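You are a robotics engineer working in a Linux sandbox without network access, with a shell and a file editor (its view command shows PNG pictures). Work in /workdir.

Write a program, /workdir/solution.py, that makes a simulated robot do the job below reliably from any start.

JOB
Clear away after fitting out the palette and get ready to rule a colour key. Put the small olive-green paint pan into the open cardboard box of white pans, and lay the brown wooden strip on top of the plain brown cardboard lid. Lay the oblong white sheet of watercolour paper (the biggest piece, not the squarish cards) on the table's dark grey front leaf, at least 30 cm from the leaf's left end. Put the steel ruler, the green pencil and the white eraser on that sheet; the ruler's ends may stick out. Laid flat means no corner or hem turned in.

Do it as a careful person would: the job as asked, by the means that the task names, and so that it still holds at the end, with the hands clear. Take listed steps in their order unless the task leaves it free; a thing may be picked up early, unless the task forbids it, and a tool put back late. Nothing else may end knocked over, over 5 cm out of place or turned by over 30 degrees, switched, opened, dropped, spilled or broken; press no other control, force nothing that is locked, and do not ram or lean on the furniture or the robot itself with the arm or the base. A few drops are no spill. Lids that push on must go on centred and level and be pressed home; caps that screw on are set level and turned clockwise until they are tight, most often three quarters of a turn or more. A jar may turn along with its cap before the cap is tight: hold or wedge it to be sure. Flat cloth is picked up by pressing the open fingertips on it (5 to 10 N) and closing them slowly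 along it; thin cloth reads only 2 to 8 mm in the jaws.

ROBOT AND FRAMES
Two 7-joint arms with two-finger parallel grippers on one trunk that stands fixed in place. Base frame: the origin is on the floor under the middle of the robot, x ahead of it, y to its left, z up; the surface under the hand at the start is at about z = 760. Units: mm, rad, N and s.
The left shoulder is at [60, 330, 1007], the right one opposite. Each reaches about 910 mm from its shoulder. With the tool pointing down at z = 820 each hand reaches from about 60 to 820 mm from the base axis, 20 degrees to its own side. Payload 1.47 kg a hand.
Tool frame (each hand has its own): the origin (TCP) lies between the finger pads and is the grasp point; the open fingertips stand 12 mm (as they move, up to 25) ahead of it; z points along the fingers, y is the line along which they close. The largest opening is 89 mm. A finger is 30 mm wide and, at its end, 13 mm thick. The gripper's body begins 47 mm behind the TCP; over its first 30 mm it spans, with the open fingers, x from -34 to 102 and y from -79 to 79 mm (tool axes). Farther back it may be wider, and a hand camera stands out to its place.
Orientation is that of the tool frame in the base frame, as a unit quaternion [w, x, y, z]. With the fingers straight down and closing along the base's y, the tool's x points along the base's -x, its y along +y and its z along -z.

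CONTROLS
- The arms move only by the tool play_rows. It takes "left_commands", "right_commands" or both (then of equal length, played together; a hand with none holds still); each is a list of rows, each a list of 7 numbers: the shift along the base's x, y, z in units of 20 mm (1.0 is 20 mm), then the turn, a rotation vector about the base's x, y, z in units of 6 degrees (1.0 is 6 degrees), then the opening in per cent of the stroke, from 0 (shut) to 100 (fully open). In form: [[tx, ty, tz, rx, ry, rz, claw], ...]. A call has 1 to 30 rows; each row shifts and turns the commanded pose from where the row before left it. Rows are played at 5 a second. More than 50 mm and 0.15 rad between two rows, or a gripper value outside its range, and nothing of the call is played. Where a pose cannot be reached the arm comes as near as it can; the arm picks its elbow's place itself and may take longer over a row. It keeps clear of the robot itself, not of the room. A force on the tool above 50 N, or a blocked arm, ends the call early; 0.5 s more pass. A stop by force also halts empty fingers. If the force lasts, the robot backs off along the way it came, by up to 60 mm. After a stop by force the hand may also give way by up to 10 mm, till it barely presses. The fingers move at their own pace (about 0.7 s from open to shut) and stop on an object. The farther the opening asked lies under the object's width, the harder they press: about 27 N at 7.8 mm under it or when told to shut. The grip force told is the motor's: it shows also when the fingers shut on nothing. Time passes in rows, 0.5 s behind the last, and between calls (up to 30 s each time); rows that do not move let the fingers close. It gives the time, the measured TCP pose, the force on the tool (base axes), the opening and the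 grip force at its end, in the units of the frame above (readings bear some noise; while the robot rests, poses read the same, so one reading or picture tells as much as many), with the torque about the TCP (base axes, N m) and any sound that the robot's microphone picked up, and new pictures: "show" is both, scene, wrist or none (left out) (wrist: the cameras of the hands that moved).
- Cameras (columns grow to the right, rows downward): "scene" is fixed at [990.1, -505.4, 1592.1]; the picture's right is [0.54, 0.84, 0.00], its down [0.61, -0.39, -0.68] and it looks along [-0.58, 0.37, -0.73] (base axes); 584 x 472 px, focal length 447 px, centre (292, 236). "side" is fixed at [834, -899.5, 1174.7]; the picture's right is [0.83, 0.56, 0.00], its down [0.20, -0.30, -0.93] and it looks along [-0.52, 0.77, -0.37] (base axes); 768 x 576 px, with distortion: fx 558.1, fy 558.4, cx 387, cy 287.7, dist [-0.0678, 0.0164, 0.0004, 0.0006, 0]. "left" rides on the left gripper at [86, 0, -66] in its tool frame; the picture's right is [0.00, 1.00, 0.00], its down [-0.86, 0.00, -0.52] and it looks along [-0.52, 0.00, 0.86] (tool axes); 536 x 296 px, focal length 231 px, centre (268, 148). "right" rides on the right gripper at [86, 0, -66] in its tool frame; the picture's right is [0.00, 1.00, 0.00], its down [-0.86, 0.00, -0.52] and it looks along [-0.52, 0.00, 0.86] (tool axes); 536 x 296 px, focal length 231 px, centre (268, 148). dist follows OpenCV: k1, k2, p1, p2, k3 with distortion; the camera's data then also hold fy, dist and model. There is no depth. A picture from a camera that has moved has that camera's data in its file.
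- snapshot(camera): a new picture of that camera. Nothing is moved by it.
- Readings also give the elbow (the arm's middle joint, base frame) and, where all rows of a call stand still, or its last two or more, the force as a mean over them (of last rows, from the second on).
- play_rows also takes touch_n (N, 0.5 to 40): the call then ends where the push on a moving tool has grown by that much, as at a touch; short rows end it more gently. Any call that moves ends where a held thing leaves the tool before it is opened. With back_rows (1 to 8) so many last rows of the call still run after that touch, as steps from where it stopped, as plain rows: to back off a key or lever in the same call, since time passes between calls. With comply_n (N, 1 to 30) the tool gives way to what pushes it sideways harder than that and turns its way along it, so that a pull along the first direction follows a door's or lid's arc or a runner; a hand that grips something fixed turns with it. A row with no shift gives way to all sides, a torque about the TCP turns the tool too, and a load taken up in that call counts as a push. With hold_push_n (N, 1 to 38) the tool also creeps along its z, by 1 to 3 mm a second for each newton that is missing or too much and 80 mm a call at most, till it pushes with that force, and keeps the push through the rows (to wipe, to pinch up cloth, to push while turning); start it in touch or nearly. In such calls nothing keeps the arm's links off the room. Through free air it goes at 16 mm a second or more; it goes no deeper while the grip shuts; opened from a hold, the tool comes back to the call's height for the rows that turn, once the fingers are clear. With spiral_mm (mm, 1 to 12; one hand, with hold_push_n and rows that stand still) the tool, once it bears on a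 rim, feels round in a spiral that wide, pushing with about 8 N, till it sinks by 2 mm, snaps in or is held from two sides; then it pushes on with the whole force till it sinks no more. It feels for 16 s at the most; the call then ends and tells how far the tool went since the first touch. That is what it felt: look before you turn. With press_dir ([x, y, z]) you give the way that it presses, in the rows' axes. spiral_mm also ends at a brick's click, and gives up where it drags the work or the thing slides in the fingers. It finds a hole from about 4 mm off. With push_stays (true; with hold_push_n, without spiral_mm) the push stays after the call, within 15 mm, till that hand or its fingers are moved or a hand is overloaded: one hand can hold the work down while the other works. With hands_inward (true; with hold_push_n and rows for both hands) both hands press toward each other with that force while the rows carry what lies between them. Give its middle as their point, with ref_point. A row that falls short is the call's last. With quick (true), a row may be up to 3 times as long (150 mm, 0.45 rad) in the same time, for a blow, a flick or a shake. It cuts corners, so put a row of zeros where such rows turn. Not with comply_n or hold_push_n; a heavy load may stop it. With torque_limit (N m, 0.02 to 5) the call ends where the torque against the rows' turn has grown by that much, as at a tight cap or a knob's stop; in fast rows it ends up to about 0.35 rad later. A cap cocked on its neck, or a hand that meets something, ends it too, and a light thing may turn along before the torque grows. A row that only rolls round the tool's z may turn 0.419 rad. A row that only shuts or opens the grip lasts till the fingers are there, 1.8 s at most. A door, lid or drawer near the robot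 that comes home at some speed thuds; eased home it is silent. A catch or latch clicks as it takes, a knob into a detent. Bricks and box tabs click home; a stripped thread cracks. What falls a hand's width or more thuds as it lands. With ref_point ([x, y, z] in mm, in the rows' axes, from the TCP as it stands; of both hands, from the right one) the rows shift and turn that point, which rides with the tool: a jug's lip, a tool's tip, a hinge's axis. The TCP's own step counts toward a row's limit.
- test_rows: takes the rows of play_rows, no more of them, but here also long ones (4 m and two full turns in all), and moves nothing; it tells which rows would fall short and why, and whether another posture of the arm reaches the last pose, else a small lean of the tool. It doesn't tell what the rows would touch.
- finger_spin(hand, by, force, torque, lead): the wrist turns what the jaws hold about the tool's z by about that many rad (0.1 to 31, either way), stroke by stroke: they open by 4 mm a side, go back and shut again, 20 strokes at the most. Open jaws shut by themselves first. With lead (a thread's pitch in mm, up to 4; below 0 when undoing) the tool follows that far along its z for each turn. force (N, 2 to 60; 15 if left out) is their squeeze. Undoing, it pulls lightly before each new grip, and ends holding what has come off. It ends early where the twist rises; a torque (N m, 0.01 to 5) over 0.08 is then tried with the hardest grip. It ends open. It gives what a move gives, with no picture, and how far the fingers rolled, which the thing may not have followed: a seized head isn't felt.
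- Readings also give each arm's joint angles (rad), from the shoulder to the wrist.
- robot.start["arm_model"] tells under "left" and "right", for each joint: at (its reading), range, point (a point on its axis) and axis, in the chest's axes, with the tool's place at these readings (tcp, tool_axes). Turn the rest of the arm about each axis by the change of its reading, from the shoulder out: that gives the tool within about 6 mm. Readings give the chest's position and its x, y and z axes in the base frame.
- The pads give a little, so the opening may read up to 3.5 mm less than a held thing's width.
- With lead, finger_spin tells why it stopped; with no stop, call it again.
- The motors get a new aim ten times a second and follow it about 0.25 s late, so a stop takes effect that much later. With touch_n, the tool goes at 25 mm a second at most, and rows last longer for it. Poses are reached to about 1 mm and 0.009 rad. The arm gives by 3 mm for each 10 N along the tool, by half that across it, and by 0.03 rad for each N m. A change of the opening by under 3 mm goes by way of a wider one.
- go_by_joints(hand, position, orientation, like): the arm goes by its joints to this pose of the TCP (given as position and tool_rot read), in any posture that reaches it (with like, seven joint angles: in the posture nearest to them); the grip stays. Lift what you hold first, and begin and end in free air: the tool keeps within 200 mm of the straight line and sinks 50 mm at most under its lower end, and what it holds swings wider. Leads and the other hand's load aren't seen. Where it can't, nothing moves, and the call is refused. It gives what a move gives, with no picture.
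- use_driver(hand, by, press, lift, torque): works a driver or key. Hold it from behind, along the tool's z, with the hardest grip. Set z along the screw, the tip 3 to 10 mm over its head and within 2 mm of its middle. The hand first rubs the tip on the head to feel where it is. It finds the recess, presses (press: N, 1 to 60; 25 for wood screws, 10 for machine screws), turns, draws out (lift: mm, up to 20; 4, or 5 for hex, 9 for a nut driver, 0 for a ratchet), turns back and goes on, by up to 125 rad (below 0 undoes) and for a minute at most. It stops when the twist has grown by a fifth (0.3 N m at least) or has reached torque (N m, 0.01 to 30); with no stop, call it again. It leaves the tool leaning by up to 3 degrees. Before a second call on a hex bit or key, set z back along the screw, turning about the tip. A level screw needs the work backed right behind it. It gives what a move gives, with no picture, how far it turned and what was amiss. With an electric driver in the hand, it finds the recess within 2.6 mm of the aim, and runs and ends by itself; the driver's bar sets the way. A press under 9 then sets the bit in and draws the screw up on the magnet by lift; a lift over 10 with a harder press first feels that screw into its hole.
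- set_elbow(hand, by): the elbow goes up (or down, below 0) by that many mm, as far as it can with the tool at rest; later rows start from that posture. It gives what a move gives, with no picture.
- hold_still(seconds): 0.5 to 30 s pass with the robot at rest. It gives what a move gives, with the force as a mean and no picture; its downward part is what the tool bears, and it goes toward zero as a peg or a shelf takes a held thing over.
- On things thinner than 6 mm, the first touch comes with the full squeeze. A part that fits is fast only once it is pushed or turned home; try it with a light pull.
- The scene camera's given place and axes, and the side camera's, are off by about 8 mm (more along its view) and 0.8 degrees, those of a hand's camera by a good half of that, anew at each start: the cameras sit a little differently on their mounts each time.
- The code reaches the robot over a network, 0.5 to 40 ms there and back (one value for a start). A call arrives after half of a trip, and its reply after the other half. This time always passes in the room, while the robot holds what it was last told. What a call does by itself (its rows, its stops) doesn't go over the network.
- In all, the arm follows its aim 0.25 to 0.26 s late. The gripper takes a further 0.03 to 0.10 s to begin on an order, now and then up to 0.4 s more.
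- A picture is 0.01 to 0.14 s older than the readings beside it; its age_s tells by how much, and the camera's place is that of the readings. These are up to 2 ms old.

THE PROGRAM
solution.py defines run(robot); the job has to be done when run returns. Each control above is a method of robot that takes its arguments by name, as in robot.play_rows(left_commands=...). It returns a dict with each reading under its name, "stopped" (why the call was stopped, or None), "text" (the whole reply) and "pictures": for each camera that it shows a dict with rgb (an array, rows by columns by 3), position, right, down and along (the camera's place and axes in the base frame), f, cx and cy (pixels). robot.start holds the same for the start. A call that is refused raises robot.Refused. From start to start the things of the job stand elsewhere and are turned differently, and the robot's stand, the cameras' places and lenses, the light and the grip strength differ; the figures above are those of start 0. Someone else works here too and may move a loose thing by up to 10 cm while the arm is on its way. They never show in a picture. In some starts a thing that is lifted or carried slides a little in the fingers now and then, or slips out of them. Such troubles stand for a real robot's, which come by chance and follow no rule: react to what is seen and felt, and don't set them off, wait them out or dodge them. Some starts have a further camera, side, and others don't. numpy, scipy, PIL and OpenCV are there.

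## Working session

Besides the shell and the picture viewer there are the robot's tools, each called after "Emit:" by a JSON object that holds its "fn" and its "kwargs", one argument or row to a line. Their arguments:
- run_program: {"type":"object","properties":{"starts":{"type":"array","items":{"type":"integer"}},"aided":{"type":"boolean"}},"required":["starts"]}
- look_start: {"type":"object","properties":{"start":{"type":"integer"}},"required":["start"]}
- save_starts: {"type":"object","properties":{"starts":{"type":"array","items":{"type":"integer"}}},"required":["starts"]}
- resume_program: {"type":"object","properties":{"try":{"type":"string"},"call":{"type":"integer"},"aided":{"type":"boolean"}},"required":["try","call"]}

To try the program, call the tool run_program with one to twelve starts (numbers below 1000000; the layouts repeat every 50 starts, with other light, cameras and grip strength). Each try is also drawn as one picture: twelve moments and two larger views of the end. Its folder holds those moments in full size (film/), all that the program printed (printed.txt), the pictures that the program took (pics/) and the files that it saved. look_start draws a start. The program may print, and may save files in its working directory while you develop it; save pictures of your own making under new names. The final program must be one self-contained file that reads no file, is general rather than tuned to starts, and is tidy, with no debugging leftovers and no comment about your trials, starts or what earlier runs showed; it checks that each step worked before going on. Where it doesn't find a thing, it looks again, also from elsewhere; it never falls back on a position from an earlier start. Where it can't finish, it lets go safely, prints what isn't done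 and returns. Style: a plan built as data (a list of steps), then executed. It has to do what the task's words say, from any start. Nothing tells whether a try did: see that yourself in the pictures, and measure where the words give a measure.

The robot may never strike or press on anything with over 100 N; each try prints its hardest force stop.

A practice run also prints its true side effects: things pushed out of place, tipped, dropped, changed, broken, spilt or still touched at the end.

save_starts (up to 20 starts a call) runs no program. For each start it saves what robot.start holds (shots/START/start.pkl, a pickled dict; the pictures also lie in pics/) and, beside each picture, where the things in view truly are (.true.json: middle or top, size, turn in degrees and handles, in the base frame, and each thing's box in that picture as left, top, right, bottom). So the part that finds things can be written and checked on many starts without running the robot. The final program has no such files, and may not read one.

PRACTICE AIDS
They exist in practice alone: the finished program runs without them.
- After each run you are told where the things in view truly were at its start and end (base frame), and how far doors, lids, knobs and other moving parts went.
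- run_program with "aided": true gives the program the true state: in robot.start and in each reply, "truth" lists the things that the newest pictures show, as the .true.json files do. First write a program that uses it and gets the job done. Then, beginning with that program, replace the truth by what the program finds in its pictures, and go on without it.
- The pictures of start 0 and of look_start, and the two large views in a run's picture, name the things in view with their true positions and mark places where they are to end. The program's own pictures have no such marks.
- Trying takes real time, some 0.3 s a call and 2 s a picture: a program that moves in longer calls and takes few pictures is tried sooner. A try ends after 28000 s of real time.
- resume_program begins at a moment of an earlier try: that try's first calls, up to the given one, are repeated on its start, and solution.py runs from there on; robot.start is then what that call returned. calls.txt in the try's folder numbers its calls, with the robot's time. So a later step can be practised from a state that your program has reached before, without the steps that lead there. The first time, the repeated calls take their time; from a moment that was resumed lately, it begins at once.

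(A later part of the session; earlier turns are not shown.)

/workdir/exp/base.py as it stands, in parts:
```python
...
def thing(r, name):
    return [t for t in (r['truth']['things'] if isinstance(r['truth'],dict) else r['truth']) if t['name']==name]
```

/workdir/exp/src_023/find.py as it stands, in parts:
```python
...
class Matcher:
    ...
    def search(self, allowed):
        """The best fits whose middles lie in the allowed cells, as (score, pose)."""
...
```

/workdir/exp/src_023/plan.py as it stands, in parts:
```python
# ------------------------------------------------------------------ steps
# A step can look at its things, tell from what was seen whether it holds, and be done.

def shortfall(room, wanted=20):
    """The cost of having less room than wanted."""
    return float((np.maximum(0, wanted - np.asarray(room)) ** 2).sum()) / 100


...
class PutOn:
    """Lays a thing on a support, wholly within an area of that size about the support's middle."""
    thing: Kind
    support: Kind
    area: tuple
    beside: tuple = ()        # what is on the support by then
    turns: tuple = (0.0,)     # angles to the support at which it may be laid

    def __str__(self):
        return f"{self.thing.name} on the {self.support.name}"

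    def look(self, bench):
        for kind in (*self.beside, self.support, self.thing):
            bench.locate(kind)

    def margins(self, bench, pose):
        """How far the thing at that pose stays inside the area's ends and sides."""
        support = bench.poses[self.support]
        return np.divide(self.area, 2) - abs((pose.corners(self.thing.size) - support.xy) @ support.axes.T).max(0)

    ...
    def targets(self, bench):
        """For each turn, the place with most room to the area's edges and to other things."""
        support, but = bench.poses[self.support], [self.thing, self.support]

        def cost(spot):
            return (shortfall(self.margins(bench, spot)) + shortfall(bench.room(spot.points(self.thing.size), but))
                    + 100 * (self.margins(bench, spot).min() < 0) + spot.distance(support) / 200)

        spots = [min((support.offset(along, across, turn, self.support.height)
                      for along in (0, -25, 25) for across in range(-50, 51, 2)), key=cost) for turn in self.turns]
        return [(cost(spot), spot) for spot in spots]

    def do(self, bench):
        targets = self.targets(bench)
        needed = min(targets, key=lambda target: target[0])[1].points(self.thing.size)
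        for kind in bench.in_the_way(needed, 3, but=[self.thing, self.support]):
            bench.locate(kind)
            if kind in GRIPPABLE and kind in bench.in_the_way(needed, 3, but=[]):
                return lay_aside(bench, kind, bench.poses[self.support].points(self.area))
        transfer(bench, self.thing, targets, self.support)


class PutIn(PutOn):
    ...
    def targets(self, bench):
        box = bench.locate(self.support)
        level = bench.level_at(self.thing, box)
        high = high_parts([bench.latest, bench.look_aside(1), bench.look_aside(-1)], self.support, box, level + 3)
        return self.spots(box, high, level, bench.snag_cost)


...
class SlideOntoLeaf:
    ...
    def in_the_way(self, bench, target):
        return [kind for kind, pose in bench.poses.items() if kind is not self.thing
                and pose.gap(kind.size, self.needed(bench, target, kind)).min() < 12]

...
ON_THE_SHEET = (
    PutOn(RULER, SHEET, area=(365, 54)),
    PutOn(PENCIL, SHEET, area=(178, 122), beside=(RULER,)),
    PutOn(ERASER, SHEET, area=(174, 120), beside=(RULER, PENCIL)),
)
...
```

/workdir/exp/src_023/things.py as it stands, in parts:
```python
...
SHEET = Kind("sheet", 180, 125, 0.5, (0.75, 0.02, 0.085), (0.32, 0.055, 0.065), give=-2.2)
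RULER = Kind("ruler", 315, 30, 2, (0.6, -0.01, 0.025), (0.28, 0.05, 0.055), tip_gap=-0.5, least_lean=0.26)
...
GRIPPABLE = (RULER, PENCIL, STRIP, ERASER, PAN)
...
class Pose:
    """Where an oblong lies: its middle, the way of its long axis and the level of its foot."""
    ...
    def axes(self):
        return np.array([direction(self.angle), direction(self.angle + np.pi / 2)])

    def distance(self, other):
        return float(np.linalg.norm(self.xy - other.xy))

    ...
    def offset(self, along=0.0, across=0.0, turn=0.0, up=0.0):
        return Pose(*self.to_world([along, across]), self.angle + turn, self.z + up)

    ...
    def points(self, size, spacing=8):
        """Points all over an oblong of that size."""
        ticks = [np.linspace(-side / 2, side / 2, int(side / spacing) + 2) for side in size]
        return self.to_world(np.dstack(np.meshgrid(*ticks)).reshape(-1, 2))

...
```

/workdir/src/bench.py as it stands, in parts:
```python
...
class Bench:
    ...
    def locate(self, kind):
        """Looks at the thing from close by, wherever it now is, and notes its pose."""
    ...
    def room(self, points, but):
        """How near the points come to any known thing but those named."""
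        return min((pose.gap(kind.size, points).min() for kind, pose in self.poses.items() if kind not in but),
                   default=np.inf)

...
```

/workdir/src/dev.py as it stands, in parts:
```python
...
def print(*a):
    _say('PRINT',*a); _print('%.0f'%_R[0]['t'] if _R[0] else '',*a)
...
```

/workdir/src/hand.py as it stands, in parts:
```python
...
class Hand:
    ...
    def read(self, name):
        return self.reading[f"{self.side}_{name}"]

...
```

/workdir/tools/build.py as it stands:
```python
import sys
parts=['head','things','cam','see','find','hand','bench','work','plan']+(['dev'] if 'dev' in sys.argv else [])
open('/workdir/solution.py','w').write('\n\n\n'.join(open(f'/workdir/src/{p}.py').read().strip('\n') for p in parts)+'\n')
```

Emit:
{"fn": "run_program", "kwargs": {
  "starts": [152,153,154,155,156,157,158,159,160,161,163,164]
}}

```text
start 152: the program ran to its end; ended at 518 s after 318 calls; force stops 0; side effects: none; picture: runs/031_start152/film.png
truly, at the start (base frame, mm): full pan middle [480.0, -230.0, 765.0], turned 130.0 degrees; cardboard box middle [698.0, -369.0, 779.0], turned 146.0 degrees; wooden strip middle [700.0, -230.0, 767.0], turned 107.0 degrees; cardboard box lid middle [740.0, -80.0, 772.0], turned -90.0 degrees; watercolour paper sheet middle [745.0, 200.0, 760.0]; table front leaf top [441.0, -150.0, 760.0], turned -90.0 degrees; steel ruler middle [646.0, 222.0, 761.0], turned -84.0 degrees; pencil middle [525.0, 199.0, 764.0], turned -110.0 degrees; eraser middle [543.0, 309.0, 766.0], turned 176.0 degrees; sponge middle [656.0, 477.0, 776.0]
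truly, at the end (base frame, mm): full pan middle [682.0, -374.0, 789.0], turned 56.0 degrees; cardboard box middle [698.0, -369.0, 779.0], turned 146.0 degrees; wooden strip middle [740.0, -81.0, 787.0], turned -148.0 degrees; cardboard box lid middle [740.0, -80.0, 772.0], turned -90.0 degrees; watercolour paper sheet middle [444.0, 197.0, 760.0]; table front leaf top [441.0, -150.0, 760.0], turned -90.0 degrees; steel ruler middle [443.0, 197.0, 762.0], turned -92.0 degrees; pencil middle [406.0, 200.0, 764.0], turned 87.0 degrees; eraser middle [483.0, 219.0, 766.0], turned -92.0 degrees; kitchen scale tare button middle [614.0, 545.0, 779.0], slid to -0.0 (shut 0.0, open 2.0); sponge middle [656.0, 477.0, 776.0]; full pan middle [650.0, -379.0, 769.0], turned 147.0 degrees; full pan middle [669.0, -392.0, 769.0], turned 147.0 degrees; full pan middle [669.0, -366.0, 779.0], turned 146.0 degrees; full pan middle [687.0, -381.0, 779.0], turned 146.0 degrees; full pan middle [688.0, -405.0, 769.0], turned 148.0 degrees
truly, parts that move: kitchen scale tare button slides from 0 (shut) to 2 (open) mm: -0 at the start, -0 to -0 on the way, -0 at the end; paper tin lid turns from 0 (shut) to 150 (open) degrees: -0 at the start, -0 to -0 on the way, -0 at the end
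254 ruler on the sheet: the ruler slipped out of the fingers
270 ruler on the sheet: the ruler is no longer where it was seen
298 ruler on the sheet: the ruler slipped out of the fingers
382 ruler on the sheet: the ruler slipped out of the fingers
518 All done.

start 153: the program ran to its end; ended at 359 s after 218 calls; force stops 0; side effects: none; picture: runs/031_start153/film.png
truly, at the start (base frame, mm): full pan middle [490.0, -289.0, 765.0], turned 29.0 degrees; cardboard box middle [684.0, -448.0, 779.0], turned 177.0 degrees; wooden strip middle [627.0, -122.0, 767.0], turned -82.0 degrees; cardboard box lid middle [740.0, -130.0, 772.0], turned -90.0 degrees; watercolour paper sheet middle [745.0, 150.0, 760.0]; table front leaf top [441.0, -200.0, 760.0], turned -90.0 degrees; steel ruler middle [632.0, 118.0, 762.0], turned -88.0 degrees; pencil middle [410.0, 9.0, 764.0], turned -52.0 degrees; eraser middle [462.0, 329.0, 766.0], turned 8.0 degrees; sponge middle [656.0, 427.0, 776.0]; kitchen scale tare button middle [614.0, 495.0, 779.0], slid to -0.0 (shut 0.0, open 2.0)
truly, at the end (base frame, mm): full pan middle [673.0, -456.0, 789.0], turned 88.0 degrees; cardboard box middle [684.0, -448.0, 779.0], turned 177.0 degrees; wooden strip middle [740.0, -129.0, 787.0], turned -148.0 degrees; cardboard box lid middle [740.0, -130.0, 772.0], turned -90.0 degrees; watercolour paper sheet middle [443.0, 225.0, 760.0]; table front leaf top [441.0, -200.0, 760.0], turned -90.0 degrees; steel ruler middle [443.0, 223.0, 762.0], turned -90.0 degrees; pencil middle [482.0, 222.0, 764.0], turned -90.0 degrees; eraser middle [403.0, 222.0, 766.0], turned -91.0 degrees; full pan middle [648.0, -482.0, 769.0], turned 179.0 degrees;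 full pan middle [657.0, -460.0, 779.0], turned 178.0 degrees; full pan middle [656.0, -416.0, 789.0], turned -90.0 degrees; full pan middle [649.0, -447.0, 769.0], turned 176.0 degrees; full pan middle [661.0, -428.0, 779.0], turned 178.0 degrees; half pan middle [653.0, -403.0, 779.0], turned -92.0 degrees; sponge middle [656.0, 427.0, 776.0]
truly, parts that move: kitchen scale tare button slides from 0 (shut) to 2 (open) mm: -0 at the start, -0 to -0 on the way, -0 at the end; paper tin lid turns from 0 (shut) to 150 (open) degrees: -0 at the start, -0 to -0 on the way, -0 at the end
358 All done.

start 154: the program ran to its end; ended at 444 s after 263 calls; force stops 0; side effects: none; picture: runs/031_start154/film.png
truly, at the start (base frame, mm): full pan middle [522.0, -160.0, 765.0], turned -172.0 degrees; cardboard box middle [675.0, -419.0, 779.0], turned 3.0 degrees; wooden strip middle [620.0, -159.0, 767.0], turned -3.0 degrees; cardboard box lid middle [670.0, -55.0, 772.0], turned -146.0 degrees; watercolour paper sheet middle [695.0, 200.0, 760.0]; table front leaf top [391.0, -150.0, 760.0], turned -90.0 degrees; steel ruler middle [539.0, 369.0, 761.0], turned 1.0 degrees; pencil middle [469.0, 7.0, 764.0], turned 50.0 degrees; eraser middle [326.0, 326.0, 766.0], turned 15.0 degrees; full pan middle [637.0, -390.0, 779.0], turned 4.0 degrees; half pan middle [642.0, -403.0, 789.0], turned 88.0 degrees; full pan middle [646.0, -423.0, 789.0], turned 96.0 degrees; full pan middle [640.0, -420.0, 779.0], turned 4.0 degrees; full pan middle [663.0, -385.0, 769.0], turned 6.0 degrees; full pan middle [658.0, -403.0, 779.0], turned 4.0 degrees
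truly, at the end (base frame, mm): full pan middle [689.0, -397.0, 789.0], turned 93.0 degrees; cardboard box middle [675.0, -419.0, 779.0], turned 3.0 degrees; wooden strip middle [671.0, -55.0, 787.0], turned -16.0 degrees; cardboard box lid middle [670.0, -55.0, 772.0], turned -146.0 degrees; watercolour paper sheet middle [393.0, 199.0, 760.0]; table front leaf top [391.0, -150.0, 760.0], turned -90.0 degrees; steel ruler middle [390.0, 199.0, 762.0], turned -89.0 degrees; pencil middle [430.0, 202.0, 764.0], turned 91.0 degrees; eraser middle [353.0, 199.0, 766.0], turned 91.0 degrees; kitchen scale tare button middle [564.0, 545.0, 779.0], slid to -0.0 (shut 0.0, open 2.0); sponge middle [606.0, 477.0, 776.0]; full pan middle [646.0, -423.0, 789.0], turned 96.0 degrees; half pan middle [642.0, -403.0, 789.0], turned 88.0 degrees; full pan middle [640.0, -420.0, 779.0], turned 4.0 degrees; half pan middle [658.0, -442.0, 789.0], turned 5.0 degrees; full pan middle [637.0, -390.0, 779.0], turned 4.0 degrees
truly, parts that move: kitchen scale tare button slides from 0 (shut) to 2 (open) mm: -0 at the start, -0 to -0 on the way, -0 at the end; paper tin lid turns from 0 (shut) to 150 (open) degrees: -0 at the start, -0 to -0 on the way, -0 at the end
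203 ruler on the sheet: the ruler slipped out of the fingers
224 ruler on the sheet: the ruler slipped out of the fingers
444 All done.

start 155: the program ran to its end; ended at 333 s after 197 calls; force stops 0; side effects: none; picture: runs/031_start155/film.png
truly, at the start (base frame, mm): full pan middle [487.0, -346.0, 765.0], turned -17.0 degrees; cardboard box middle [647.0, -286.0, 779.0], turned -112.0 degrees; wooden strip middle [633.0, -144.0, 767.0], turned -100.0 degrees; cardboard box lid middle [740.0, -80.0, 772.0], turned -90.0 degrees; watercolour paper sheet middle [745.0, 200.0, 760.0]; table front leaf top [441.0, -150.0, 760.0], turned -90.0 degrees; steel ruler middle [601.0, 377.0, 761.0], turned 10.0 degrees; pencil middle [457.0, 67.0, 764.0], turned 22.0 degrees; eraser middle [324.0, 57.0, 766.0], turned 103.0 degrees; full pan middle [613.0, -258.0, 789.0], turned -20.0 degrees; full pan middle [607.0, -302.0, 789.0], turned -19.0 degrees; full pan middle [610.0, -259.0, 779.0], turned -21.0 degrees; half pan middle [634.0, -259.0, 789.0], turned -109.0 degrees; full pan middle [621.0, -302.0, 779.0], turned -111.0 degrees; full pan middle [632.0, -280.0, 779.0], turned -110.0 degrees; half pan middle [641.0, -264.0, 779.0], turned -111.0 degrees
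truly, at the end (base frame, mm): full pan middle [655.0, -305.0, 789.0], turned -20.0 degrees; cardboard box middle [647.0, -286.0, 779.0], turned -112.0 degrees; wooden strip middle [740.0, -81.0, 787.0], turned -140.0 degrees; cardboard box lid middle [740.0, -80.0, 772.0], turned -90.0 degrees; watercolour paper sheet middle [446.0, 226.0, 760.0]; table front leaf top [441.0, -150.0, 760.0], turned -90.0 degrees; steel ruler middle [447.0, 226.0, 762.0], turned -84.0 degrees; pencil middle [485.0, 226.0, 764.0], turned -85.0 degrees; eraser middle [408.0, 224.0, 766.0], turned 95.0 degrees; sponge middle [656.0, 477.0, 776.0]; full pan middle [607.0, -302.0, 789.0], turned -19.0 degrees; full pan middle [621.0, -302.0, 779.0], turned -111.0 degrees; full pan middle [650.0, -316.0, 779.0], turned -111.0 degrees; full pan middle [613.0, -258.0, 789.0], turned -20.0 degrees; full pan middle [610.0, -259.0, 779.0], turned -21.0 degrees; full pan middle [632.0, -280.0, 779.0], turned -110.0 degrees
truly, parts that move: kitchen scale tare button slides from 0 (shut) to 2 (open) mm: -0 at the start, -0 to -0 on the way, -0 at the end; paper tin lid turns from 0 (shut) to 150 (open) degrees: -0 at the start, -0 to -0 on the way, -0 at the end
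153 sheet on the front leaf: the pencil slipped out of the fingers
333 All done.

start 156: the program ran to its end; ended at 336 s after 206 calls; force stops 0; side effects: none; picture: runs/031_start156/film.png
truly, at the start (base frame, mm): full pan middle [520.0, -399.0, 765.0], turned 143.0 degrees; cardboard box middle [692.0, -399.0, 779.0], turned -87.0 degrees; wooden strip middle [705.0, -58.0, 767.0], turned 96.0 degrees; cardboard box lid middle [727.0, -231.0, 772.0], turned 177.0 degrees; watercolour paper sheet middle [795.0, 200.0, 760.0]; table front leaf top [491.0, -150.0, 760.0], turned -90.0 degrees; steel ruler middle [684.0, 164.0, 762.0], turned -79.0 degrees; pencil middle [404.0, 348.0, 764.0], turned -113.0 degrees; eraser middle [556.0, 87.0, 766.0], turned -7.0 degrees; full pan middle [650.0, -388.0, 789.0], turned 5.0 degrees; full pan middle [653.0, -368.0, 769.0], turned -86.0 degrees; half pan middle [669.0, -380.0, 789.0], turned -84.0 degrees; half pan middle [648.0, -415.0, 779.0], turned 4.0 degrees; full pan middle [689.0, -368.0, 789.0], turned 6.0 degrees; half pan middle [677.0, -381.0, 779.0], turned -86.0 degrees
truly, at the end (base frame, mm): full pan middle [705.0, -409.0, 789.0], turned -177.0 degrees; cardboard box middle [692.0, -399.0, 779.0], turned -87.0 degrees; wooden strip middle [727.0, -231.0, 787.0], turned 48.0 degrees; cardboard box lid middle [727.0, -231.0, 772.0], turned 177.0 degrees; watercolour paper sheet middle [491.0, 200.0, 760.0]; table front leaf top [491.0, -150.0, 760.0], turned -90.0 degrees; steel ruler middle [490.0, 200.0, 762.0], turned -90.0 degrees; pencil middle [529.0, 198.0, 764.0], turned -90.0 degrees; eraser middle [452.0, 174.0, 766.0], turned -90.0 degrees; half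 pan middle [648.0, -415.0, 779.0], turned 4.0 degrees; full pan middle [663.0, -431.0, 789.0], turned 6.0 degrees; full pan middle [650.0, -388.0, 789.0], turned 5.0 degrees; kitchen scale tare button middle [664.0, 545.0, 779.0], slid to -0.0 (shut 0.0, open 2.0); full pan middle [659.0, -436.0, 769.0], turned -87.0 degrees; full pan middle [657.0, -412.0, 769.0], turned -88.0 degrees; full pan middle [675.0, -424.0, 779.0], turned -86.0 degrees
truly, parts that move: kitchen scale tare button slides from 0 (shut) to 2 (open) mm: -0 at the start, -0 to -0 on the way, -0 at the end; paper tin lid turns from 0 (shut) to 150 (open) degrees: -0 at the start, -0 to -0 on the way, -0 at the end
336 All done.

start 157: the program ran to its end; ended at 340 s after 202 calls; force stops 0; side effects: none; picture: runs/031_start157/film.png
truly, at the start (base frame, mm): full pan middle [379.0, -286.0, 765.0], turned -157.0 degrees; cardboard box middle [584.0, -434.0, 779.0], turned -86.0 degrees; wooden strip middle [708.0, -270.0, 767.0], turned 160.0 degrees; cardboard box lid middle [674.0, -62.0, 772.0], turned -70.0 degrees; watercolour paper sheet middle [695.0, 200.0, 760.0]; table front leaf top [391.0, -150.0, 760.0], turned -90.0 degrees; steel ruler middle [590.0, 194.0, 761.0], turned 96.0 degrees; pencil middle [407.0, 104.0, 764.0], turned 168.0 degrees; eraser middle [456.0, 413.0, 766.0], turned 47.0 degrees; full pan middle [545.0, -403.0, 769.0], turned -85.0 degrees; full pan middle [541.0, -423.0, 789.0], turned 6.0 degrees; half pan middle [560.0, -415.0, 789.0], turned -84.0 degrees; full pan middle [580.0, -403.0, 789.0], turned 7.0 degrees; full pan middle [539.0, -426.0, 779.0], turned 5.0 degrees; half pan middle [601.0, -400.0, 789.0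], turned -2.0 degrees; half pan middle [569.0, -417.0, 779.0], turned -85.0 degrees
truly, at the end (base frame, mm): full pan middle [599.0, -444.0, 789.0], turned -176.0 degrees; cardboard box middle [584.0, -434.0, 779.0], turned -86.0 degrees; wooden strip middle [675.0, -62.0, 787.0], turned 162.0 degrees; cardboard box lid middle [674.0, -62.0, 772.0], turned -70.0 degrees; watercolour paper sheet middle [392.0, 200.0, 760.0]; table front leaf top [391.0, -150.0, 760.0], turned -90.0 degrees; steel ruler middle [391.0, 199.0, 762.0], turned 89.0 degrees; pencil middle [354.0, 202.0, 764.0], turned 89.0 degrees; eraser middle [429.0, 200.0, 766.0], turned 90.0 degrees; half pan middle [540.0, -451.0, 779.0], turned 5.0 degrees; full pan middle [555.0, -466.0, 789.0], turned 7.0 degrees; full pan middle [541.0, -423.0, 789.0], turned 6.0 degrees; full pan middle [539.0, -426.0, 779.0], turned 5.0 degrees; full pan middle [552.0, -472.0, 769.0], turned -86.0 degrees; half pan middle [560.0, -415.0, 789.0], turned -84.0 degrees; full pan middle [550.0, -448.0, 769.0], turned -87.0 degrees
truly, parts that move: kitchen scale tare button slides from 0 (shut) to 2 (open) mm: -0 at the start, -0 to -0 on the way, -0 at the end; paper tin lid turns from 0 (shut) to 150 (open) degrees: -0 at the start, -0 to -0 on the way, -0 at the end; mixing flap turns from 0 (shut) to 184 (open) degrees: 184 at the start, 184 to 184 on the way, 184 at the end; pan rack spring tab turns from -5 (shut) to 12 (open) degrees: -1.3 at the start, -1.3 to -1.3 on the way, -1.3 at the end; pan rack spring tab turns from -5 (shut) to 12 (open) degrees: -1.3 at the start, -1.3 to -1.3 on the way, -1.3 at the end
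340 All done.

start 158: the program ran to its end; ended at 341 s after 204 calls; force stops 0; side effects: none; picture: runs/031_start158/film.png
truly, at the start (base frame, mm): full pan middle [498.0, -487.0, 765.0], turned -71.0 degrees; cardboard box middle [708.0, -334.0, 779.0], turned -180.0 degrees; wooden strip middle [639.0, -94.0, 767.0], turned -89.0 degrees; cardboard box lid middle [734.0, -185.0, 772.0], turned -19.0 degrees; watercolour paper sheet middle [745.0, 150.0, 760.0]; table front leaf top [441.0, -200.0, 760.0], turned -90.0 degrees; steel ruler middle [610.0, 150.0, 761.0], turned -90.0 degrees; pencil middle [486.0, 306.0, 764.0], turned 56.0 degrees; eraser middle [551.0, 1.0, 766.0], turned 71.0 degrees; full pan middle [678.0, -303.0, 789.0], turned -87.0 degrees; half pan middle [675.0, -291.0, 779.0], turned -89.0 degrees; full pan middle [684.0, -315.0, 779.0], turned -179.0 degrees; half pan middle [695.0, -289.0, 779.0], turned -89.0 degrees; full pan middle [673.0, -335.0, 769.0], turned 179.0 degrees; full pan middle [682.0, -348.0, 779.0], turned -179.0 degrees; full pan middle [674.0, -370.0, 769.0], turned -178.0 degrees
truly, at the end (base frame, mm): full pan middle [698.0, -347.0, 789.0], turned -90.0 degrees; cardboard box middle [708.0, -334.0, 779.0], turned -180.0 degrees; wooden strip middle [735.0, -185.0, 787.0], turned -149.0 degrees; cardboard box lid middle [734.0, -185.0, 772.0], turned -19.0 degrees; watercolour paper sheet middle [442.0, 150.0, 760.0]; table front leaf top [441.0, -200.0, 760.0], turned -90.0 degrees; steel ruler middle [443.0, 149.0, 762.0], turned -90.0 degrees; pencil middle [405.0, 151.0, 764.0], turned 90.0 degrees; eraser middle [480.0, 151.0, 766.0], turned 91.0 degrees;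 kitchen scale tare button middle [614.0, 495.0, 779.0], slid to -0.0 (shut 0.0, open 2.0); sponge middle [656.0, 427.0, 776.0]; full pan middle [674.0, -370.0, 769.0], turned -178.0 degrees; kitchen scale middle [700.0, 550.0, 769.0], turned -90.0 degrees; full pan middle [682.0, -347.0, 779.0], turned -180.0 degrees; full pan middle [673.0, -335.0, 769.0], turned 179.0 degrees; full pan middle [697.0, -369.0, 769.0], turned -178.0 degrees
truly, parts that move: kitchen scale tare button slides from 0 (shut) to 2 (open) mm: -0 at the start, -0 to -0 on the way, -0 at the end; paper tin lid turns from 0 (shut) to 150 (open) degrees: -0 at the start, -0 to -0 on the way, -0 at the end
341 All done.

start 159: the program ran to its end; ended at 361 s after 220 calls; force stops 0; side effects: none; picture: runs/031_start159/film.png
truly, at the start (base frame, mm): full pan middle [447.0, -499.0, 765.0], turned -89.0 degrees; cardboard box middle [708.0, -333.0, 779.0], turned 66.0 degrees; wooden strip middle [684.0, -197.0, 767.0], turned 46.0 degrees; cardboard box lid middle [731.0, -55.0, 772.0], turned -110.0 degrees; watercolour paper sheet middle [745.0, 200.0, 760.0]; table front leaf top [441.0, -150.0, 760.0], turned -90.0 degrees; steel ruler middle [618.0, 213.0, 761.0], turned -74.0 degrees; pencil middle [477.0, 11.0, 764.0], turned -166.0 degrees; eraser middle [369.0, 282.0, 766.0], turned 13.0 degrees; full pan middle [664.0, -354.0, 779.0], turned 66.0 degrees; full pan middle [671.0, -329.0, 769.0], turned 68.0 degrees; half pan middle [677.0, -355.0, 789.0], turned 149.0 degrees; full pan middle [690.0, -287.0, 769.0], turned 67.0 degrees; full pan middle [662.0, -350.0, 769.0], turned 70.0 degrees; full pan middle [681.0, -309.0, 769.0],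 turned 67.0 degrees; full pan middle [694.0, -324.0, 779.0], turned 66.0 degrees
truly, at the end (base frame, mm): full pan middle [697.0, -310.0, 789.0], turned -22.0 degrees; cardboard box middle [708.0, -333.0, 779.0], turned 66.0 degrees; wooden strip middle [730.0, -54.0, 787.0], turned 21.0 degrees; cardboard box lid middle [731.0, -55.0, 772.0], turned -110.0 degrees; watercolour paper sheet middle [442.0, 224.0, 760.0]; table front leaf top [441.0, -150.0, 760.0], turned -90.0 degrees; steel ruler middle [442.0, 223.0, 762.0], turned -90.0 degrees; pencil middle [479.0, 223.0, 764.0], turned -89.0 degrees; eraser middle [405.0, 226.0, 766.0], turned 90.0 degrees; kitchen scale tare button middle [614.0, 545.0, 779.0], slid to -0.0 (shut 0.0, open 2.0); sponge middle [656.0, 477.0, 776.0]; full pan middle [664.0, -354.0, 779.0], turned 66.0 degrees; half pan middle [677.0, -355.0, 789.0], turned 149.0 degrees; full pan middle [662.0, -350.0, 769.0], turned 70.0 degrees; full pan middle [691.0, -366.0, 779.0], turned 66.0 degrees; kitchen scale middle [700.0, 600.0, 769.0], turned -90.0 degrees
truly, parts that move: kitchen scale tare button slides from 0 (shut) to 2 (open) mm: -0 at the start, -0 to -0 on the way, -0 at the end; paper tin lid turns from 0 (shut) to 150 (open) degrees: -0 at the start, -0 to -0 on the way, -0 at the end
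248 pencil on the sheet: the pencil is no longer where it was seen
361 All done.

start 160: the program ran to its end; ended at 416 s after 255 calls; force stops 0; side effects: none; picture: runs/031_start160/film.png
truly, at the start (base frame, mm): full pan middle [500.0, -518.0, 765.0], turned 43.0 degrees; cardboard box middle [723.0, -306.0, 779.0], turned 0.0 degrees; wooden strip middle [600.0, -173.0, 767.0], turned 83.0 degrees; cardboard box lid middle [719.0, -49.0, 772.0], turned -49.0 degrees; watercolour paper sheet middle [745.0, 200.0, 760.0]; table front leaf top [441.0, -150.0, 760.0], turned -90.0 degrees; steel ruler middle [654.0, 242.0, 761.0], turned 87.0 degrees; pencil middle [456.0, 434.0, 764.0], turned -77.0 degrees; eraser middle [432.0, 137.0, 766.0], turned 168.0 degrees; half pan middle [690.0, -287.0, 789.0], turned 84.0 degrees; full pan middle [686.0, -274.0, 779.0], turned 1.0 degrees; full pan middle [689.0, -271.0, 769.0], turned 4.0 degrees; full pan middle [692.0, -308.0, 789.0], turned 93.0 degrees; full pan middle [686.0, -305.0, 779.0], turned 1.0 degrees; full pan middle [706.0, -289.0, 779.0], turned 1.0 degrees; full pan middle [689.0, -307.0, 769.0], turned -2.0 degrees
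truly, at the end (base frame, mm): full pan middle [740.0, -288.0, 789.0], turned 90.0 degrees; cardboard box middle [723.0, -306.0, 779.0], turned 0.0 degrees; wooden strip middle [719.0, -49.0, 787.0], turned 9.0 degrees; cardboard box lid middle [719.0, -49.0, 772.0], turned -49.0 degrees; watercolour paper sheet middle [441.0, 201.0, 760.0]; table front leaf top [441.0, -150.0, 760.0], turned -90.0 degrees; steel ruler middle [441.0, 201.0, 762.0], turned 91.0 degrees; pencil middle [480.0, 200.0, 764.0], turned -90.0 degrees; eraser middle [404.0, 203.0, 766.0], turned 90.0 degrees; kitchen scale tare button middle [614.0, 545.0, 779.0], slid to -0.0 (shut 0.0, open 2.0); sponge middle [656.0, 477.0, 776.0]; kitchen scale middle [700.0, 600.0, 769.0], turned -90.0 degrees; full pan middle [689.0, -343.0, 769.0], turned 1.0 degrees; full pan middle [709.0, -348.0, 789.0], turned 92.0 degrees; half pan middle [702.0, -328.0, 789.0], turned 2.0 degrees; full pan middle [692.0, -308.0, 789.0], turned 92.0 degrees
truly, parts that move: kitchen scale tare button slides from 0 (shut) to 2 (open) mm: -0 at the start, -0 to -0 on the way, -0 at the end; paper tin lid turns from 0 (shut) to 150 (open) degrees: -0 at the start, -0 to -0 on the way, -0 at the end
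175 sheet on the front leaf: the fingers missed the pencil
273 ruler on the sheet: the ruler slipped out of the fingers
416 All done.

start 161: the program ran to its end; ended at 317 s after 191 calls; force stops 0; side effects: none; picture: runs/031_start161/film.png
truly, at the start (base frame, mm): full pan middle [614.0, -514.0, 765.0], turned 132.0 degrees; cardboard box middle [749.0, -414.0, 779.0], turned -92.0 degrees; wooden strip middle [685.0, -100.0, 767.0], turned -90.0 degrees; cardboard box lid middle [722.0, -231.0, 772.0], turned 80.0 degrees; watercolour paper sheet middle [795.0, 200.0, 760.0]; table front leaf top [491.0, -150.0, 760.0], turned -90.0 degrees; steel ruler middle [631.0, 339.0, 761.0], turned 171.0 degrees; pencil middle [433.0, 82.0, 764.0], turned 110.0 degrees; eraser middle [381.0, 355.0, 766.0], turned 48.0 degrees
truly, at the end (base frame, mm): full pan middle [762.0, -430.0, 789.0], turned 90.0 degrees; cardboard box middle [749.0, -414.0, 779.0], turned -92.0 degrees; wooden strip middle [722.0, -231.0, 787.0], turned -149.0 degrees; cardboard box lid middle [722.0, -231.0, 772.0], turned 80.0 degrees; watercolour paper sheet middle [491.0, 250.0, 760.0]; table front leaf top [491.0, -150.0, 760.0], turned -90.0 degrees; steel ruler middle [491.0, 249.0, 762.0], turned 89.0 degrees; pencil middle [455.0, 251.0, 764.0], turned 89.0 degrees; eraser middle [529.0, 248.0, 766.0], turned 89.0 degrees; kitchen scale tare button middle [664.0, 545.0, 779.0], slid to -0.0 (shut 0.0, open 2.0); half pan middle [704.0, -445.0, 779.0], turned -1.0 degrees; sponge middle [706.0, 477.0, 776.0]; half pan middle [704.0, -426.0, 779.0], turned -1.0 degrees; full pan middle [717.0, -443.0, 789.0], turned 1.0 degrees; full pan middle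 [708.0, -399.0, 789.0], turned 0.0 degrees; full pan middle [713.0, -448.0, 769.0], turned -93.0 degrees
truly, parts that move: kitchen scale tare button slides from 0 (shut) to 2 (open) mm: -0 at the start, -0 to -0 on the way, -0 at the end; paper tin lid turns from 0 (shut) to 150 (open) degrees: -0 at the start, -0 to -0 on the way, -0 at the end
317 All done.

start 163: the program ran to its end; ended at 332 s after 200 calls; force stops 0; side effects: none; picture: runs/031_start163/film.png
truly, at the start (base frame, mm): full pan middle [587.0, -179.0, 765.0], turned 64.0 degrees; cardboard box middle [761.0, -309.0, 779.0], turned -5.0 degrees; wooden strip middle [685.0, -84.0, 767.0], turned -106.0 degrees; cardboard box lid middle [790.0, -80.0, 772.0], turned -90.0 degrees; watercolour paper sheet middle [795.0, 200.0, 760.0]; table front leaf top [491.0, -150.0, 760.0], turned -90.0 degrees; steel ruler middle [660.0, 200.0, 761.0], turned -90.0 degrees; pencil middle [543.0, 101.0, 764.0], turned 172.0 degrees; eraser middle [402.0, 77.0, 766.0], turned 66.0 degrees
truly, at the end (base frame, mm): full pan middle [780.0, -298.0, 789.0], turned 85.0 degrees; cardboard box middle [761.0, -309.0, 779.0], turned -5.0 degrees; wooden strip middle [792.0, -80.0, 787.0], turned -149.0 degrees; cardboard box lid middle [790.0, -80.0, 772.0], turned -90.0 degrees; watercolour paper sheet middle [492.0, 223.0, 760.0]; table front leaf top [491.0, -150.0, 760.0], turned -90.0 degrees; steel ruler middle [493.0, 223.0, 762.0], turned -91.0 degrees; pencil middle [531.0, 225.0, 764.0], turned 90.0 degrees; eraser middle [455.0, 197.0, 766.0], turned 89.0 degrees; sponge middle [706.0, 477.0, 776.0]
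truly, parts that move: kitchen scale tare button slides from 0 (shut) to 2 (open) mm: -0 at the start, -0 to -0 on the way, -0 at the end; paper tin lid turns from 0 (shut) to 150 (open) degrees: -0 at the start, -0 to -0 on the way, -0 at the end
332 All done.

start 164: the program ran to its end; ended at 353 s after 218 calls; force stops 0; side effects: none; picture: runs/031_start164/film.png
truly, at the start (base frame, mm): full pan middle [479.0, -231.0, 765.0], turned -17.0 degrees; cardboard box middle [676.0, -169.0, 779.0], turned -104.0 degrees; wooden strip middle [585.0, -50.0, 767.0], turned -90.0 degrees; cardboard box lid middle [690.0, -30.0, 772.0], turned -90.0 degrees; watercolour paper sheet middle [695.0, 250.0, 760.0]; table front leaf top [391.0, -100.0, 760.0], turned -90.0 degrees; steel ruler middle [578.0, 316.0, 761.0], turned -87.0 degrees; pencil middle [471.0, 283.0, 764.0], turned 77.0 degrees; eraser middle [290.0, 255.0, 766.0], turned 123.0 degrees; full pan middle [639.0, -145.0, 789.0], turned -13.0 degrees; half pan middle [629.0, -171.0, 779.0], turned -14.0 degrees; full pan middle [639.0, -190.0, 789.0], turned -12.0 degrees; full pan middle [636.0, -147.0, 779.0], turned -14.0 degrees; half pan middle [660.0, -144.0, 789.0], turned -102.0 degrees; full pan middle [652.0, -188.0, 779.0], turned -104.0 degrees; full pan middle [649.0, -128.0, 769.0], turned -103.0 degrees
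truly, at the end (base frame, mm): full pan middle [683.0, -184.0, 789.0], turned -14.0 degrees; cardboard box middle [676.0, -169.0, 779.0], turned -104.0 degrees; wooden strip middle [691.0, -29.0, 787.0], turned -140.0 degrees; cardboard box lid middle [690.0, -30.0, 772.0], turned -90.0 degrees; watercolour paper sheet middle [392.0, 249.0, 760.0]; table front leaf top [391.0, -100.0, 760.0], turned -90.0 degrees; steel ruler middle [391.0, 249.0, 762.0], turned -90.0 degrees; pencil middle [429.0, 251.0, 764.0], turned 90.0 degrees; eraser middle [353.0, 247.0, 766.0], turned 90.0 degrees; kitchen scale tare button middle [564.0, 595.0, 779.0], slid to -0.0 (shut 0.0, open 2.0); sponge middle [606.0, 527.0, 776.0]; kitchen scale middle [650.0, 650.0, 769.0], turned -90.0 degrees
truly, parts that move: kitchen scale tare button slides from 0 (shut) to 2 (open) mm: -0 at the start, -0 to -0 on the way, -0 at the end; mixing flap turns from 0 (shut) to 184 (open) degrees: 184 at the start, 184 to 184 on the way, 184 at the end; paper tin lid turns from 0 (shut) to 150 (open) degrees: -0 at the start, -0 to -0 on the way, -0 at the end
279 eraser on the sheet: the left arm fell short
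353 All done.
```

```bash
cd /workdir; awk '$1>235 && $1<440' runs/031_start152/log.txt | grep -v "outline\|WRIST\|play . 1 \|play . 3 \|touch_n" | cut -c1-150 | sed 's/ z760//g' | awk '{ if ($2=="sight") {n=index($0,")"); print substr($0,1,n)} else print }' | head -90
```

```text
 238.1 sight ruler #38 0.6s 0.59(474.2 512.3 89.7°)
 238.1 transfer ruler left open 44 off -0 [474.2 512.3 786.7 h90 l15] [441.1 201.6 787.2 h89 l15] (441.1 201.6 89.0°) 0.0s
 241.9     play l 12  [472.8 511.9 830.6 h89 l15] o44.3/44 ff0 fz-0.6 
 246.8   touch -0.0
 251.0     play l 14  [459.6 381.3 809.4 h90 l15] o21.4/22 ff0 fz-0.2 stopped in row 7 (left hand): the held thing left the tool; the commanded pose i
 254.3 PRINT ruler on the sheet: the ruler slipped out of the fingers
 257.9 sight sheet #40 0.6s 0.86(442.1 201.5 88.8°)
 260.7 sight ruler #41 0.7s 0.42(470.8 498.1 89.7°)
 263.0 sight ruler #42 0.5s 0.57(472.4 499.3 89.9°)
 263.0 transfer ruler left open 44 off -0 [472.4 499.3 786.7 h90 l15] [442.1 201.5 787.2 h89 l15] (442.1 201.5 88.8°) 0.0s
 266.9     play l 13  [473.2 496.1 832.7 h89 l15] o43.7/44 ff0 fz-0.3 
 270.2 PRINT ruler on the sheet: the ruler is no longer where it was seen
 273.8 sight sheet #44 0.5s 0.86(442.1 201.2 89.0°)
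 276.9 sight ruler #45 0.6s 0.70(539.6 571.2 89.8°)
 279.1 sight ruler #46 0.7s 0.74(538.0 570.1 89.6°)
 279.1 transfer ruler left open 44 off -0 [538.0 570.1 786.7 h90 l15] [442.1 201.2 787.2 h89 l15] (442.1 201.2 89.0°) 0.0s
 283.0     play l 12  [537.2 569.3 830.8 h90 l15] o43.6/44 ff0 fz0.9 
 288.3   touch 0.1
 295.0     play l 16  [442.3 198.5 808.0 h89 l15] o22.1/22 ff0 fz0.1 stopped in row 16 (left hand): the held thing left the tool; the commanded pose i
 298.2 PRINT ruler on the sheet: the ruler slipped out of the fingers
 301.8     play l 15  [380.5 498.7 1020.5 h-0 l10] o28.9/29 ff0 fz-0.2 
 304.5 sight box of pans #48 0.6s 0.51(698.7 -370.2 55.8°)
 307.7 sight cardboard lid #49 0.3s 0.63(741.2 -80.5 0.0°)
 314.5 sight sheet #50 0.6s 0.72(442.1 201.1 88.8°)
 316.7 sight ruler #51 0.7s 0.66(457.5 259.6 89.5°)
 319.9 sight pencil #52 0.3s 0.77(442.6 -28.7 180.0°)
 322.9 sight wooden strip #53 0.2s 0.79(741.1 -81.1 32.0° z780)
 327.5 sight eraser #54 0.3s 0.86(383.1 419.8 44.0°)
 333.4 sight olive pan #55 0.2s 0.72(682.8 -372.8 147.4° z784)
 333.4 level 784.0
 339.0 sight sheet #56 0.5s 0.72(442.0 201.3 88.9°)
 341.3 sight ruler #57 0.7s 0.67(457.2 258.5 89.9°)
 341.3 transfer ruler left open 44 off 0 [457.2 258.5 786.7 h-90 l15] [442.0 201.3 787.2 h-91 l15] (442.0 201.3 88.9°) 0.0s
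 345.6     play l 14  [456.6 257.5 832.0 h-90 l15] o43.9/44 ff0 fz0.4 
 350.4   touch 1.0
 354.6     play l 5  [443.5 200.1 809.4 h-91 l15] o29.9/22 ff27 fz-1.3 
 358.0   touch 2.4
 361.4     play l 4  [441.4 199.8 837.1 h-91 l15] o36.3/37 ff0 fz-1.1 
 363.8 sight sheet #60 0.6s 0.69(434.5 199.5 90.0°)
 365.9 sight ruler #61 0.7s 0.67(443.3 199.1 86.7°)
 365.9 transfer ruler left open 44 off 0 [443.3 199.1 786.7 h-93 l15] [434.5 199.5 787.2 h-90 l15] (434.5 199.5 90.0°) 0.0s
 369.6     play l 11  [444.3 198.9 831.4 h-93 l15] o43.4/44 ff0 fz-0.2 
 374.4   touch 1.2
 378.8     play l 4  [432.9 200.3 810.3 h-90 l15] o21.6/22 ff0 fz0.5 stopped in row 4 (left hand): the held thing left the tool; the commanded pose is
 382.1 PRINT ruler on the sheet: the ruler slipped out of the fingers
 384.4 sight sheet #63 0.6s 0.71(443.0 198.8 88.1°)
 386.6 sight ruler #64 0.6s 0.65(435.2 200.3 90.4°)
 386.6 transfer ruler left open 44 off 0 [435.2 200.3 786.7 h-90 l15] [443.0 198.9 787.2 h-92 l15] (443.0 198.9 88.1°) 0.0s
 389.9     play l 10  [435.0 200.5 832.3 h-90 l15] o43.7/44 ff0 fz0.2 
 394.7   touch 1.2
 398.6     play l 4  [442.7 199.3 810.1 h-92 l15] o30.2/22 ff28 fz-1.1 
 401.8   touch 1.5
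 405.2     play l 4  [442.5 198.1 836.6 h-92 l15] o37.6/37 ff0 fz-0.2 
 407.6 sight sheet #67 0.6s 0.65(444.4 196.5 87.9°)
 409.8 sight ruler #68 0.7s 0.68(444.0 197.6 88.6°)
 409.8 sight ruler #68 0.6s 0.68(444.0 197.8 88.6°)
 412.8 sight sheet #69 0.6s 0.65(443.9 196.3 87.8°)
 415.6 sight pencil #70 0.3s 0.78(442.7 -28.4 179.7°)
 415.6 transfer pencil left open 22 off 0 [442.7 -28.4 785.3 h-0 l0] [405.9 197.7 785.8 h-92 l0] (405.9 197.7 87.8°) 0.0s
 418.7     play l 10  [442.7 -27.2 829.1 h-0 l0] o21.4/22 ff0 fz-1.0 
 423.7   touch 0.1
 430.0     play l 18  [404.2 198.0 809.7 h-92 l-0] o7.5/0 ff28 fz0.4 
 433.4   touch 2.8
 436.8     play l 4  [405.2 197.3 836.6 h-93 l0] o14.1/14 ff0 fz-0.9 
 439.4 sight ruler #73 0.7s 0.70(444.1 196.6 88.5°)
```

```bash
cd /workdir; awk '$1>262 && $1<310' runs/031_start164/log.txt | grep -v "outline\|play . 1 \|play . 3 \|touch_n" | cut -c1-190; grep -h "UNREACHED" runs/031_*/log.txt
```

```text
 262.1 sight pencil #45 0.3s 0.76(429.0 250.0 90.0° z760) 0.76(428.9 249.9 89.9° z760)
 264.4 sight ruler #46 0.7s 0.72(389.7 249.2 90.5° z760) 0.72(389.9 249.1 90.5° z760)
 267.1 sight pencil #47 0.3s 0.75(428.5 249.9 89.9° z760) 0.75(428.4 249.8 90.0° z760)
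 268.7 sight sheet #48 0.7s 0.60(390.7 249.4 89.9° z760) 0.60(390.7 249.4 89.9° z760)
 271.8 sight eraser #49 0.5s 0.82(289.7 255.6 122.9° z760) 0.82(288.0 254.6 122.8° z760)
 271.8 transfer eraser left open 36 off -17 [298.9 241.3 784.5 h-57 l0] [352.6 207.5 785.0 h-90 l0] (352.7 224.5 89.9° z760) 0.1s
 275.9     play l 22  [286.3 219.5 835.6 h23 l17] o36.0/36 ff0 fz0.2 
 275.9 UNREACHED left [298.9 241.3 829.5 h-57 l0] [286.3 219.5 835.6 h23 l17]
 278.9     play l 2  [286.5 221.1 836.0 h23 l17] o42.8/43 ff0 fz-0.3 
 278.9 PRINT eraser on the sheet: the left arm fell short
 281.0 sight ruler #51 0.8s 0.72(390.0 248.2 90.4° z760) 0.72(390.1 248.3 90.3° z760)
 283.8 sight pencil #52 0.3s 0.76(429.0 249.8 89.9° z760) 0.76(429.0 249.6 89.9° z760)
 285.5 sight sheet #53 0.6s 0.61(390.4 249.4 89.9° z760) 0.60(390.7 249.6 89.7° z760)
 288.4 sight eraser #54 0.6s 0.85(289.9 255.5 123.4° z760) 0.85(289.7 255.6 123.4° z760)
 288.4 transfer eraser left open 36 off -0 [289.9 255.5 787.0 h123 l11] [352.4 249.5 787.5 h90 l11] (352.4 249.5 89.9° z760) 0.1s
 292.1     play l 12  [290.7 256.6 833.5 h123 l12] o35.5/36 ff0 fz-0.2 
 296.8   touch 0.0
 301.4     play l 9  [352.4 251.5 812.2 h90 l11] o21.7/14 ff26 fz-0.5 
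 304.8   touch 2.2
 308.2     play l 4  [352.0 247.3 837.2 h90 l11] o29.2/29 ff0 fz0.4 
 275.9 UNREACHED left [298.9 241.3 829.5 h-57 l0] [286.3 219.5 835.6 h23 l17]
```

```bash
cd /workdir; cat > tools/t_room.py <<'E'
from lib import *
class B(Bench):
    def __init__(s): s.poses={}; s.snags=[]
for off,ang in((0,0),(8,0),(12,0),(16,0),(20,0),(9,3),(4,5),(0,7)):
    b=B(); sh=Pose(440,200,np.pi/2); b.poses={SHEET:sh,RULER:sh.offset(0,off,np.radians(ang))}
    out=['off %d ang %d ruler margin %.1f'%(off,ang,ON_THE_SHEET[0].margins(b,b.poses[RULER])[1])]
    for st in ON_THE_SHEET[1:]:
        c,t=min(st.targets(b),key=lambda t:t[0]); 
        out.append('%s at %s edge %.1f room %.1f'%(st.thing.name,(t.xy-sh.xy)@sh.axes.T,st.margins(b,t)[1],b.room(t.points(st.thing.size),[SHEET,st.thing])))
        b.poses[st.thing]=t
    print(*out,sep=' | ')
E
python3 tools/t_room.py; python3 - <<'E'
import glob,re,numpy as np
# ruler on the sheet: offsets at each look that follows a placing
for f in sorted(glob.glob('/workdir/runs/0[123][0-9]_*/log.txt')):
    if int(f.split('/')[-2][:3])<18: continue
    sh=None; placed=False; out=[]
    for l in open(f):
        m=re.search(r'sight (sheet|ruler) #\d+ \S+ [\d.]+\((\S+) (\S+) (\S+)°',l)
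        if 'transfer ruler' in l: placed=True
        elif 'transfer' in l: placed=False
        if m:
            p=np.array([float(v) for v in m.groups()[1:]])
            if m[1]=='sheet': sh=p
            elif placed and sh is not None and np.linalg.norm(p[:2]-sh[:2])<35:
                a=np.radians(sh[2]); lat=(p[:2]-sh[:2])@[-np.sin(a),np.cos(a)]; da=(p[2]-sh[2]+90)%180-90
                out.append('%.0f/%.1f°(%.0f)'%(abs(lat),abs(da),abs(lat)+157.5*abs(np.sin(np.radians(da))))); placed=False
    if len(out)>1 or (out and int(out[0].split('(')[1][:-1])>9): print(f.split('/')[-2],out)
E
```

```text
off 0 ang 0 ruler margin 12.0 | pencil at [  0. -38.] edge 19.2 room 19.2 | eraser at [-0. 38.] edge 11.0 room 12.0
off 8 ang 0 ruler margin 4.0 | pencil at [  0. -30.] edge 27.2 room 19.2 | eraser at [-0. 42.] edge 7.0 room 8.0
off 12 ang 0 ruler margin -0.0 | pencil at [  0. -26.] edge 31.2 room 19.2 | eraser at [  0. -26.] edge 23.0 room -0.1
off 16 ang 0 ruler margin -4.0 | pencil at [  0. -22.] edge 35.2 room 19.2 | eraser at [  0. -42.] edge 7.0 room 5.2
off 20 ang 0 ruler margin -8.0 | pencil at [  0. -18.] edge 39.2 room 19.2 | eraser at [  0. -40.] edge 9.0 room 7.2
off 9 ang 3 ruler margin -5.2 | pencil at [  0. -34.] edge 23.2 room 19.7 | eraser at [-25.  42.] edge 7.0 room 6.7
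off 4 ang 5 ruler margin -5.7 | pencil at [  0. -40.] edge 17.2 room 17.6 | eraser at [-25.  40.] edge 9.0 room 9.4
off 0 ang 7 ruler margin -7.1 | pencil at [  0. -44.] edge 13.2 room 14.4 | eraser at [-25.  38.] edge 11.0 room 11.1
023_start83 ['5/1.7°(10)']
023_start88 ['2/4.1°(13)', '7/1.5°(12)', '8/3.4°(17)', '1/0.1°(2)']
031_start152 ['9/3.3°(18)', '8/2.3°(14)', '0/0.7°(2)']
```

```bash
cd /workdir; python3 - <<'E'
def sub(p,a,b):
    s=open(p).read(); assert s.count(a)==1,(p,a,s.count(a)); open(p,'w').write(s.replace(a,b))
sub('src/plan.py','''    turns: tuple = (0.0,)     # angles to the support at which it may be laid
''','''    turns: tuple = (0.0,)     # angles to the support at which it may be laid
    modest: bool = False      # it keeps to the support's fuller side, to leave room for what follows
''')
sub('src/plan.py','''        support, but = bench.poses[self.support], [self.thing, self.support]

        def cost(spot):
            return (shortfall(self.margins(bench, spot)) + shortfall(bench.room(spot.points(self.thing.size), but))
                    + 100 * (self.margins(bench, spot).min() < 0) + spot.distance(support) / 200)

        spots = [min((support.offset(along, across, turn, self.support.height)
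                      for along in (0, -25, 25) for across in range(-50, 51, 2)), key=cost) for turn in self.turns]
        return [(cost(spot), spot) for spot in spots]
''','''        support, but = bench.poses[self.support], [self.thing, self.support]
        fuller = sum((bench.poses[kind].xy - support.xy) @ support.axes[1] for kind in self.beside)
        shifts = [(along, across) for along in (0, -25, 25) for across in range(-50, 51, 2)
                  if not self.modest or across * fuller >= 0]

        def cost(spot):
            margins, room = self.margins(bench, spot), bench.room(spot.points(self.thing.size, 4), but)
            blocked = 100 * (margins.min() < 0) + 20 * (room < CLEAR)
            return blocked + shortfall(margins) + shortfall(room) + spot.distance(support) / 200

        spots = [min((support.offset(*shift, turn, self.support.height) for shift in shifts), key=cost)
                 for turn in self.turns]
        return [(cost(spot), spot) for spot in spots]
''')
sub('src/plan.py','''        for kind in bench.in_the_way(needed, 3, but=[self.thing, self.support]):
            bench.locate(kind)
            if kind in GRIPPABLE and kind in bench.in_the_way(needed, 3, but=[]):
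''','''        for kind in bench.in_the_way(needed, CLEAR, but=[self.thing, self.support]):
            bench.locate(kind)
            if kind in GRIPPABLE and kind in bench.in_the_way(needed, CLEAR, but=[]):
''')
sub('src/plan.py','''# A step can look at its things, tell from what was seen whether it holds, and be done.

''','''# A step can look at its things, tell from what was seen whether it holds, and be done.

CLEAR = 3.0      # the least room that a thing needs from its neighbours to be laid down


''')
sub('src/plan.py','PutOn(RULER, SHEET, area=(365, 54))','PutOn(RULER, SHEET, area=(365, 66))')
sub('src/plan.py','beside=(RULER,)),','beside=(RULER,), modest=True),')
s=open('tools/t_room.py').read().replace("((0,0),(8,0),(12,0),(16,0),(20,0),(9,3),(4,5),(0,7))","((0,0),(-1,0),(8,0),(12,0),(-16,0),(18,0),(9,3),(4,5),(0,6.5))"); open('tools/t_room.py','w').write(s)
E
time python3 tools/t_room.py
```

```text
off 0 ang 0 ruler margin 18.0 | pencil at [  0. -38.] edge 19.2 room 19.2 | eraser at [-0. 38.] edge 11.0 room 12.0
off -1 ang 0 ruler margin 17.0 | pencil at [  0. -38.] edge 19.2 room 18.2 | eraser at [-0. 36.] edge 13.0 room 11.0
off 8 ang 0 ruler margin 10.0 | pencil at [-0. 42.] edge 15.2 room 15.2 | eraser at [  0. -34.] edge 15.0 room 16.0
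off 12 ang 0 ruler margin 6.0 | pencil at [-0. 44.] edge 13.2 room 13.2 | eraser at [  0. -32.] edge 17.0 room 18.0
off -16 ang 0 ruler margin 2.0 | pencil at [  0. -46.] edge 11.2 room 11.2 | eraser at [-0. 30.] edge 19.0 room 20.0
off 18 ang 0 ruler margin -0.0 | pencil at [-0. 46.] edge 11.2 room 9.2 | eraser at [  0. -28.] edge 21.0 room 20.0
off 9 ang 3 ruler margin 0.8 | pencil at [-0. 44.] edge 13.2 room 11.7 | eraser at [ 25. -34.] edge 15.0 room 16.6
off 4 ang 5 ruler margin 0.3 | pencil at [-0. 44.] edge 13.2 room 13.6 | eraser at [ 25. -36.] edge 13.0 room 13.4
off 0 ang 6 ruler margin 0.3 | pencil at [  0. -42.] edge 15.2 room 13.2 | eraser at [-25.  38.] edge 11.0 room 11.1
real	0m1.225s
user	0m1.314s
sys	0m0.116s
```

```bash
cd /workdir; python3 tools/build.py dev; cat >> solution.py <<'E'
_targets=PutOn.targets
def _t(self,bench):
    r=_targets(self,bench)
    if self.thing is RULER:
        way=1 if int(bench.leaf.y)%2 else -1
        r=[(c,s.offset(0,14*way)) for c,s in r]
    return r
PutOn.targets=_t
E
awk 'length>120{print FILENAME": "FNR}' src/{head,things,cam,see,find,hand,bench,work,plan}.py
```

```text
(no output)
```

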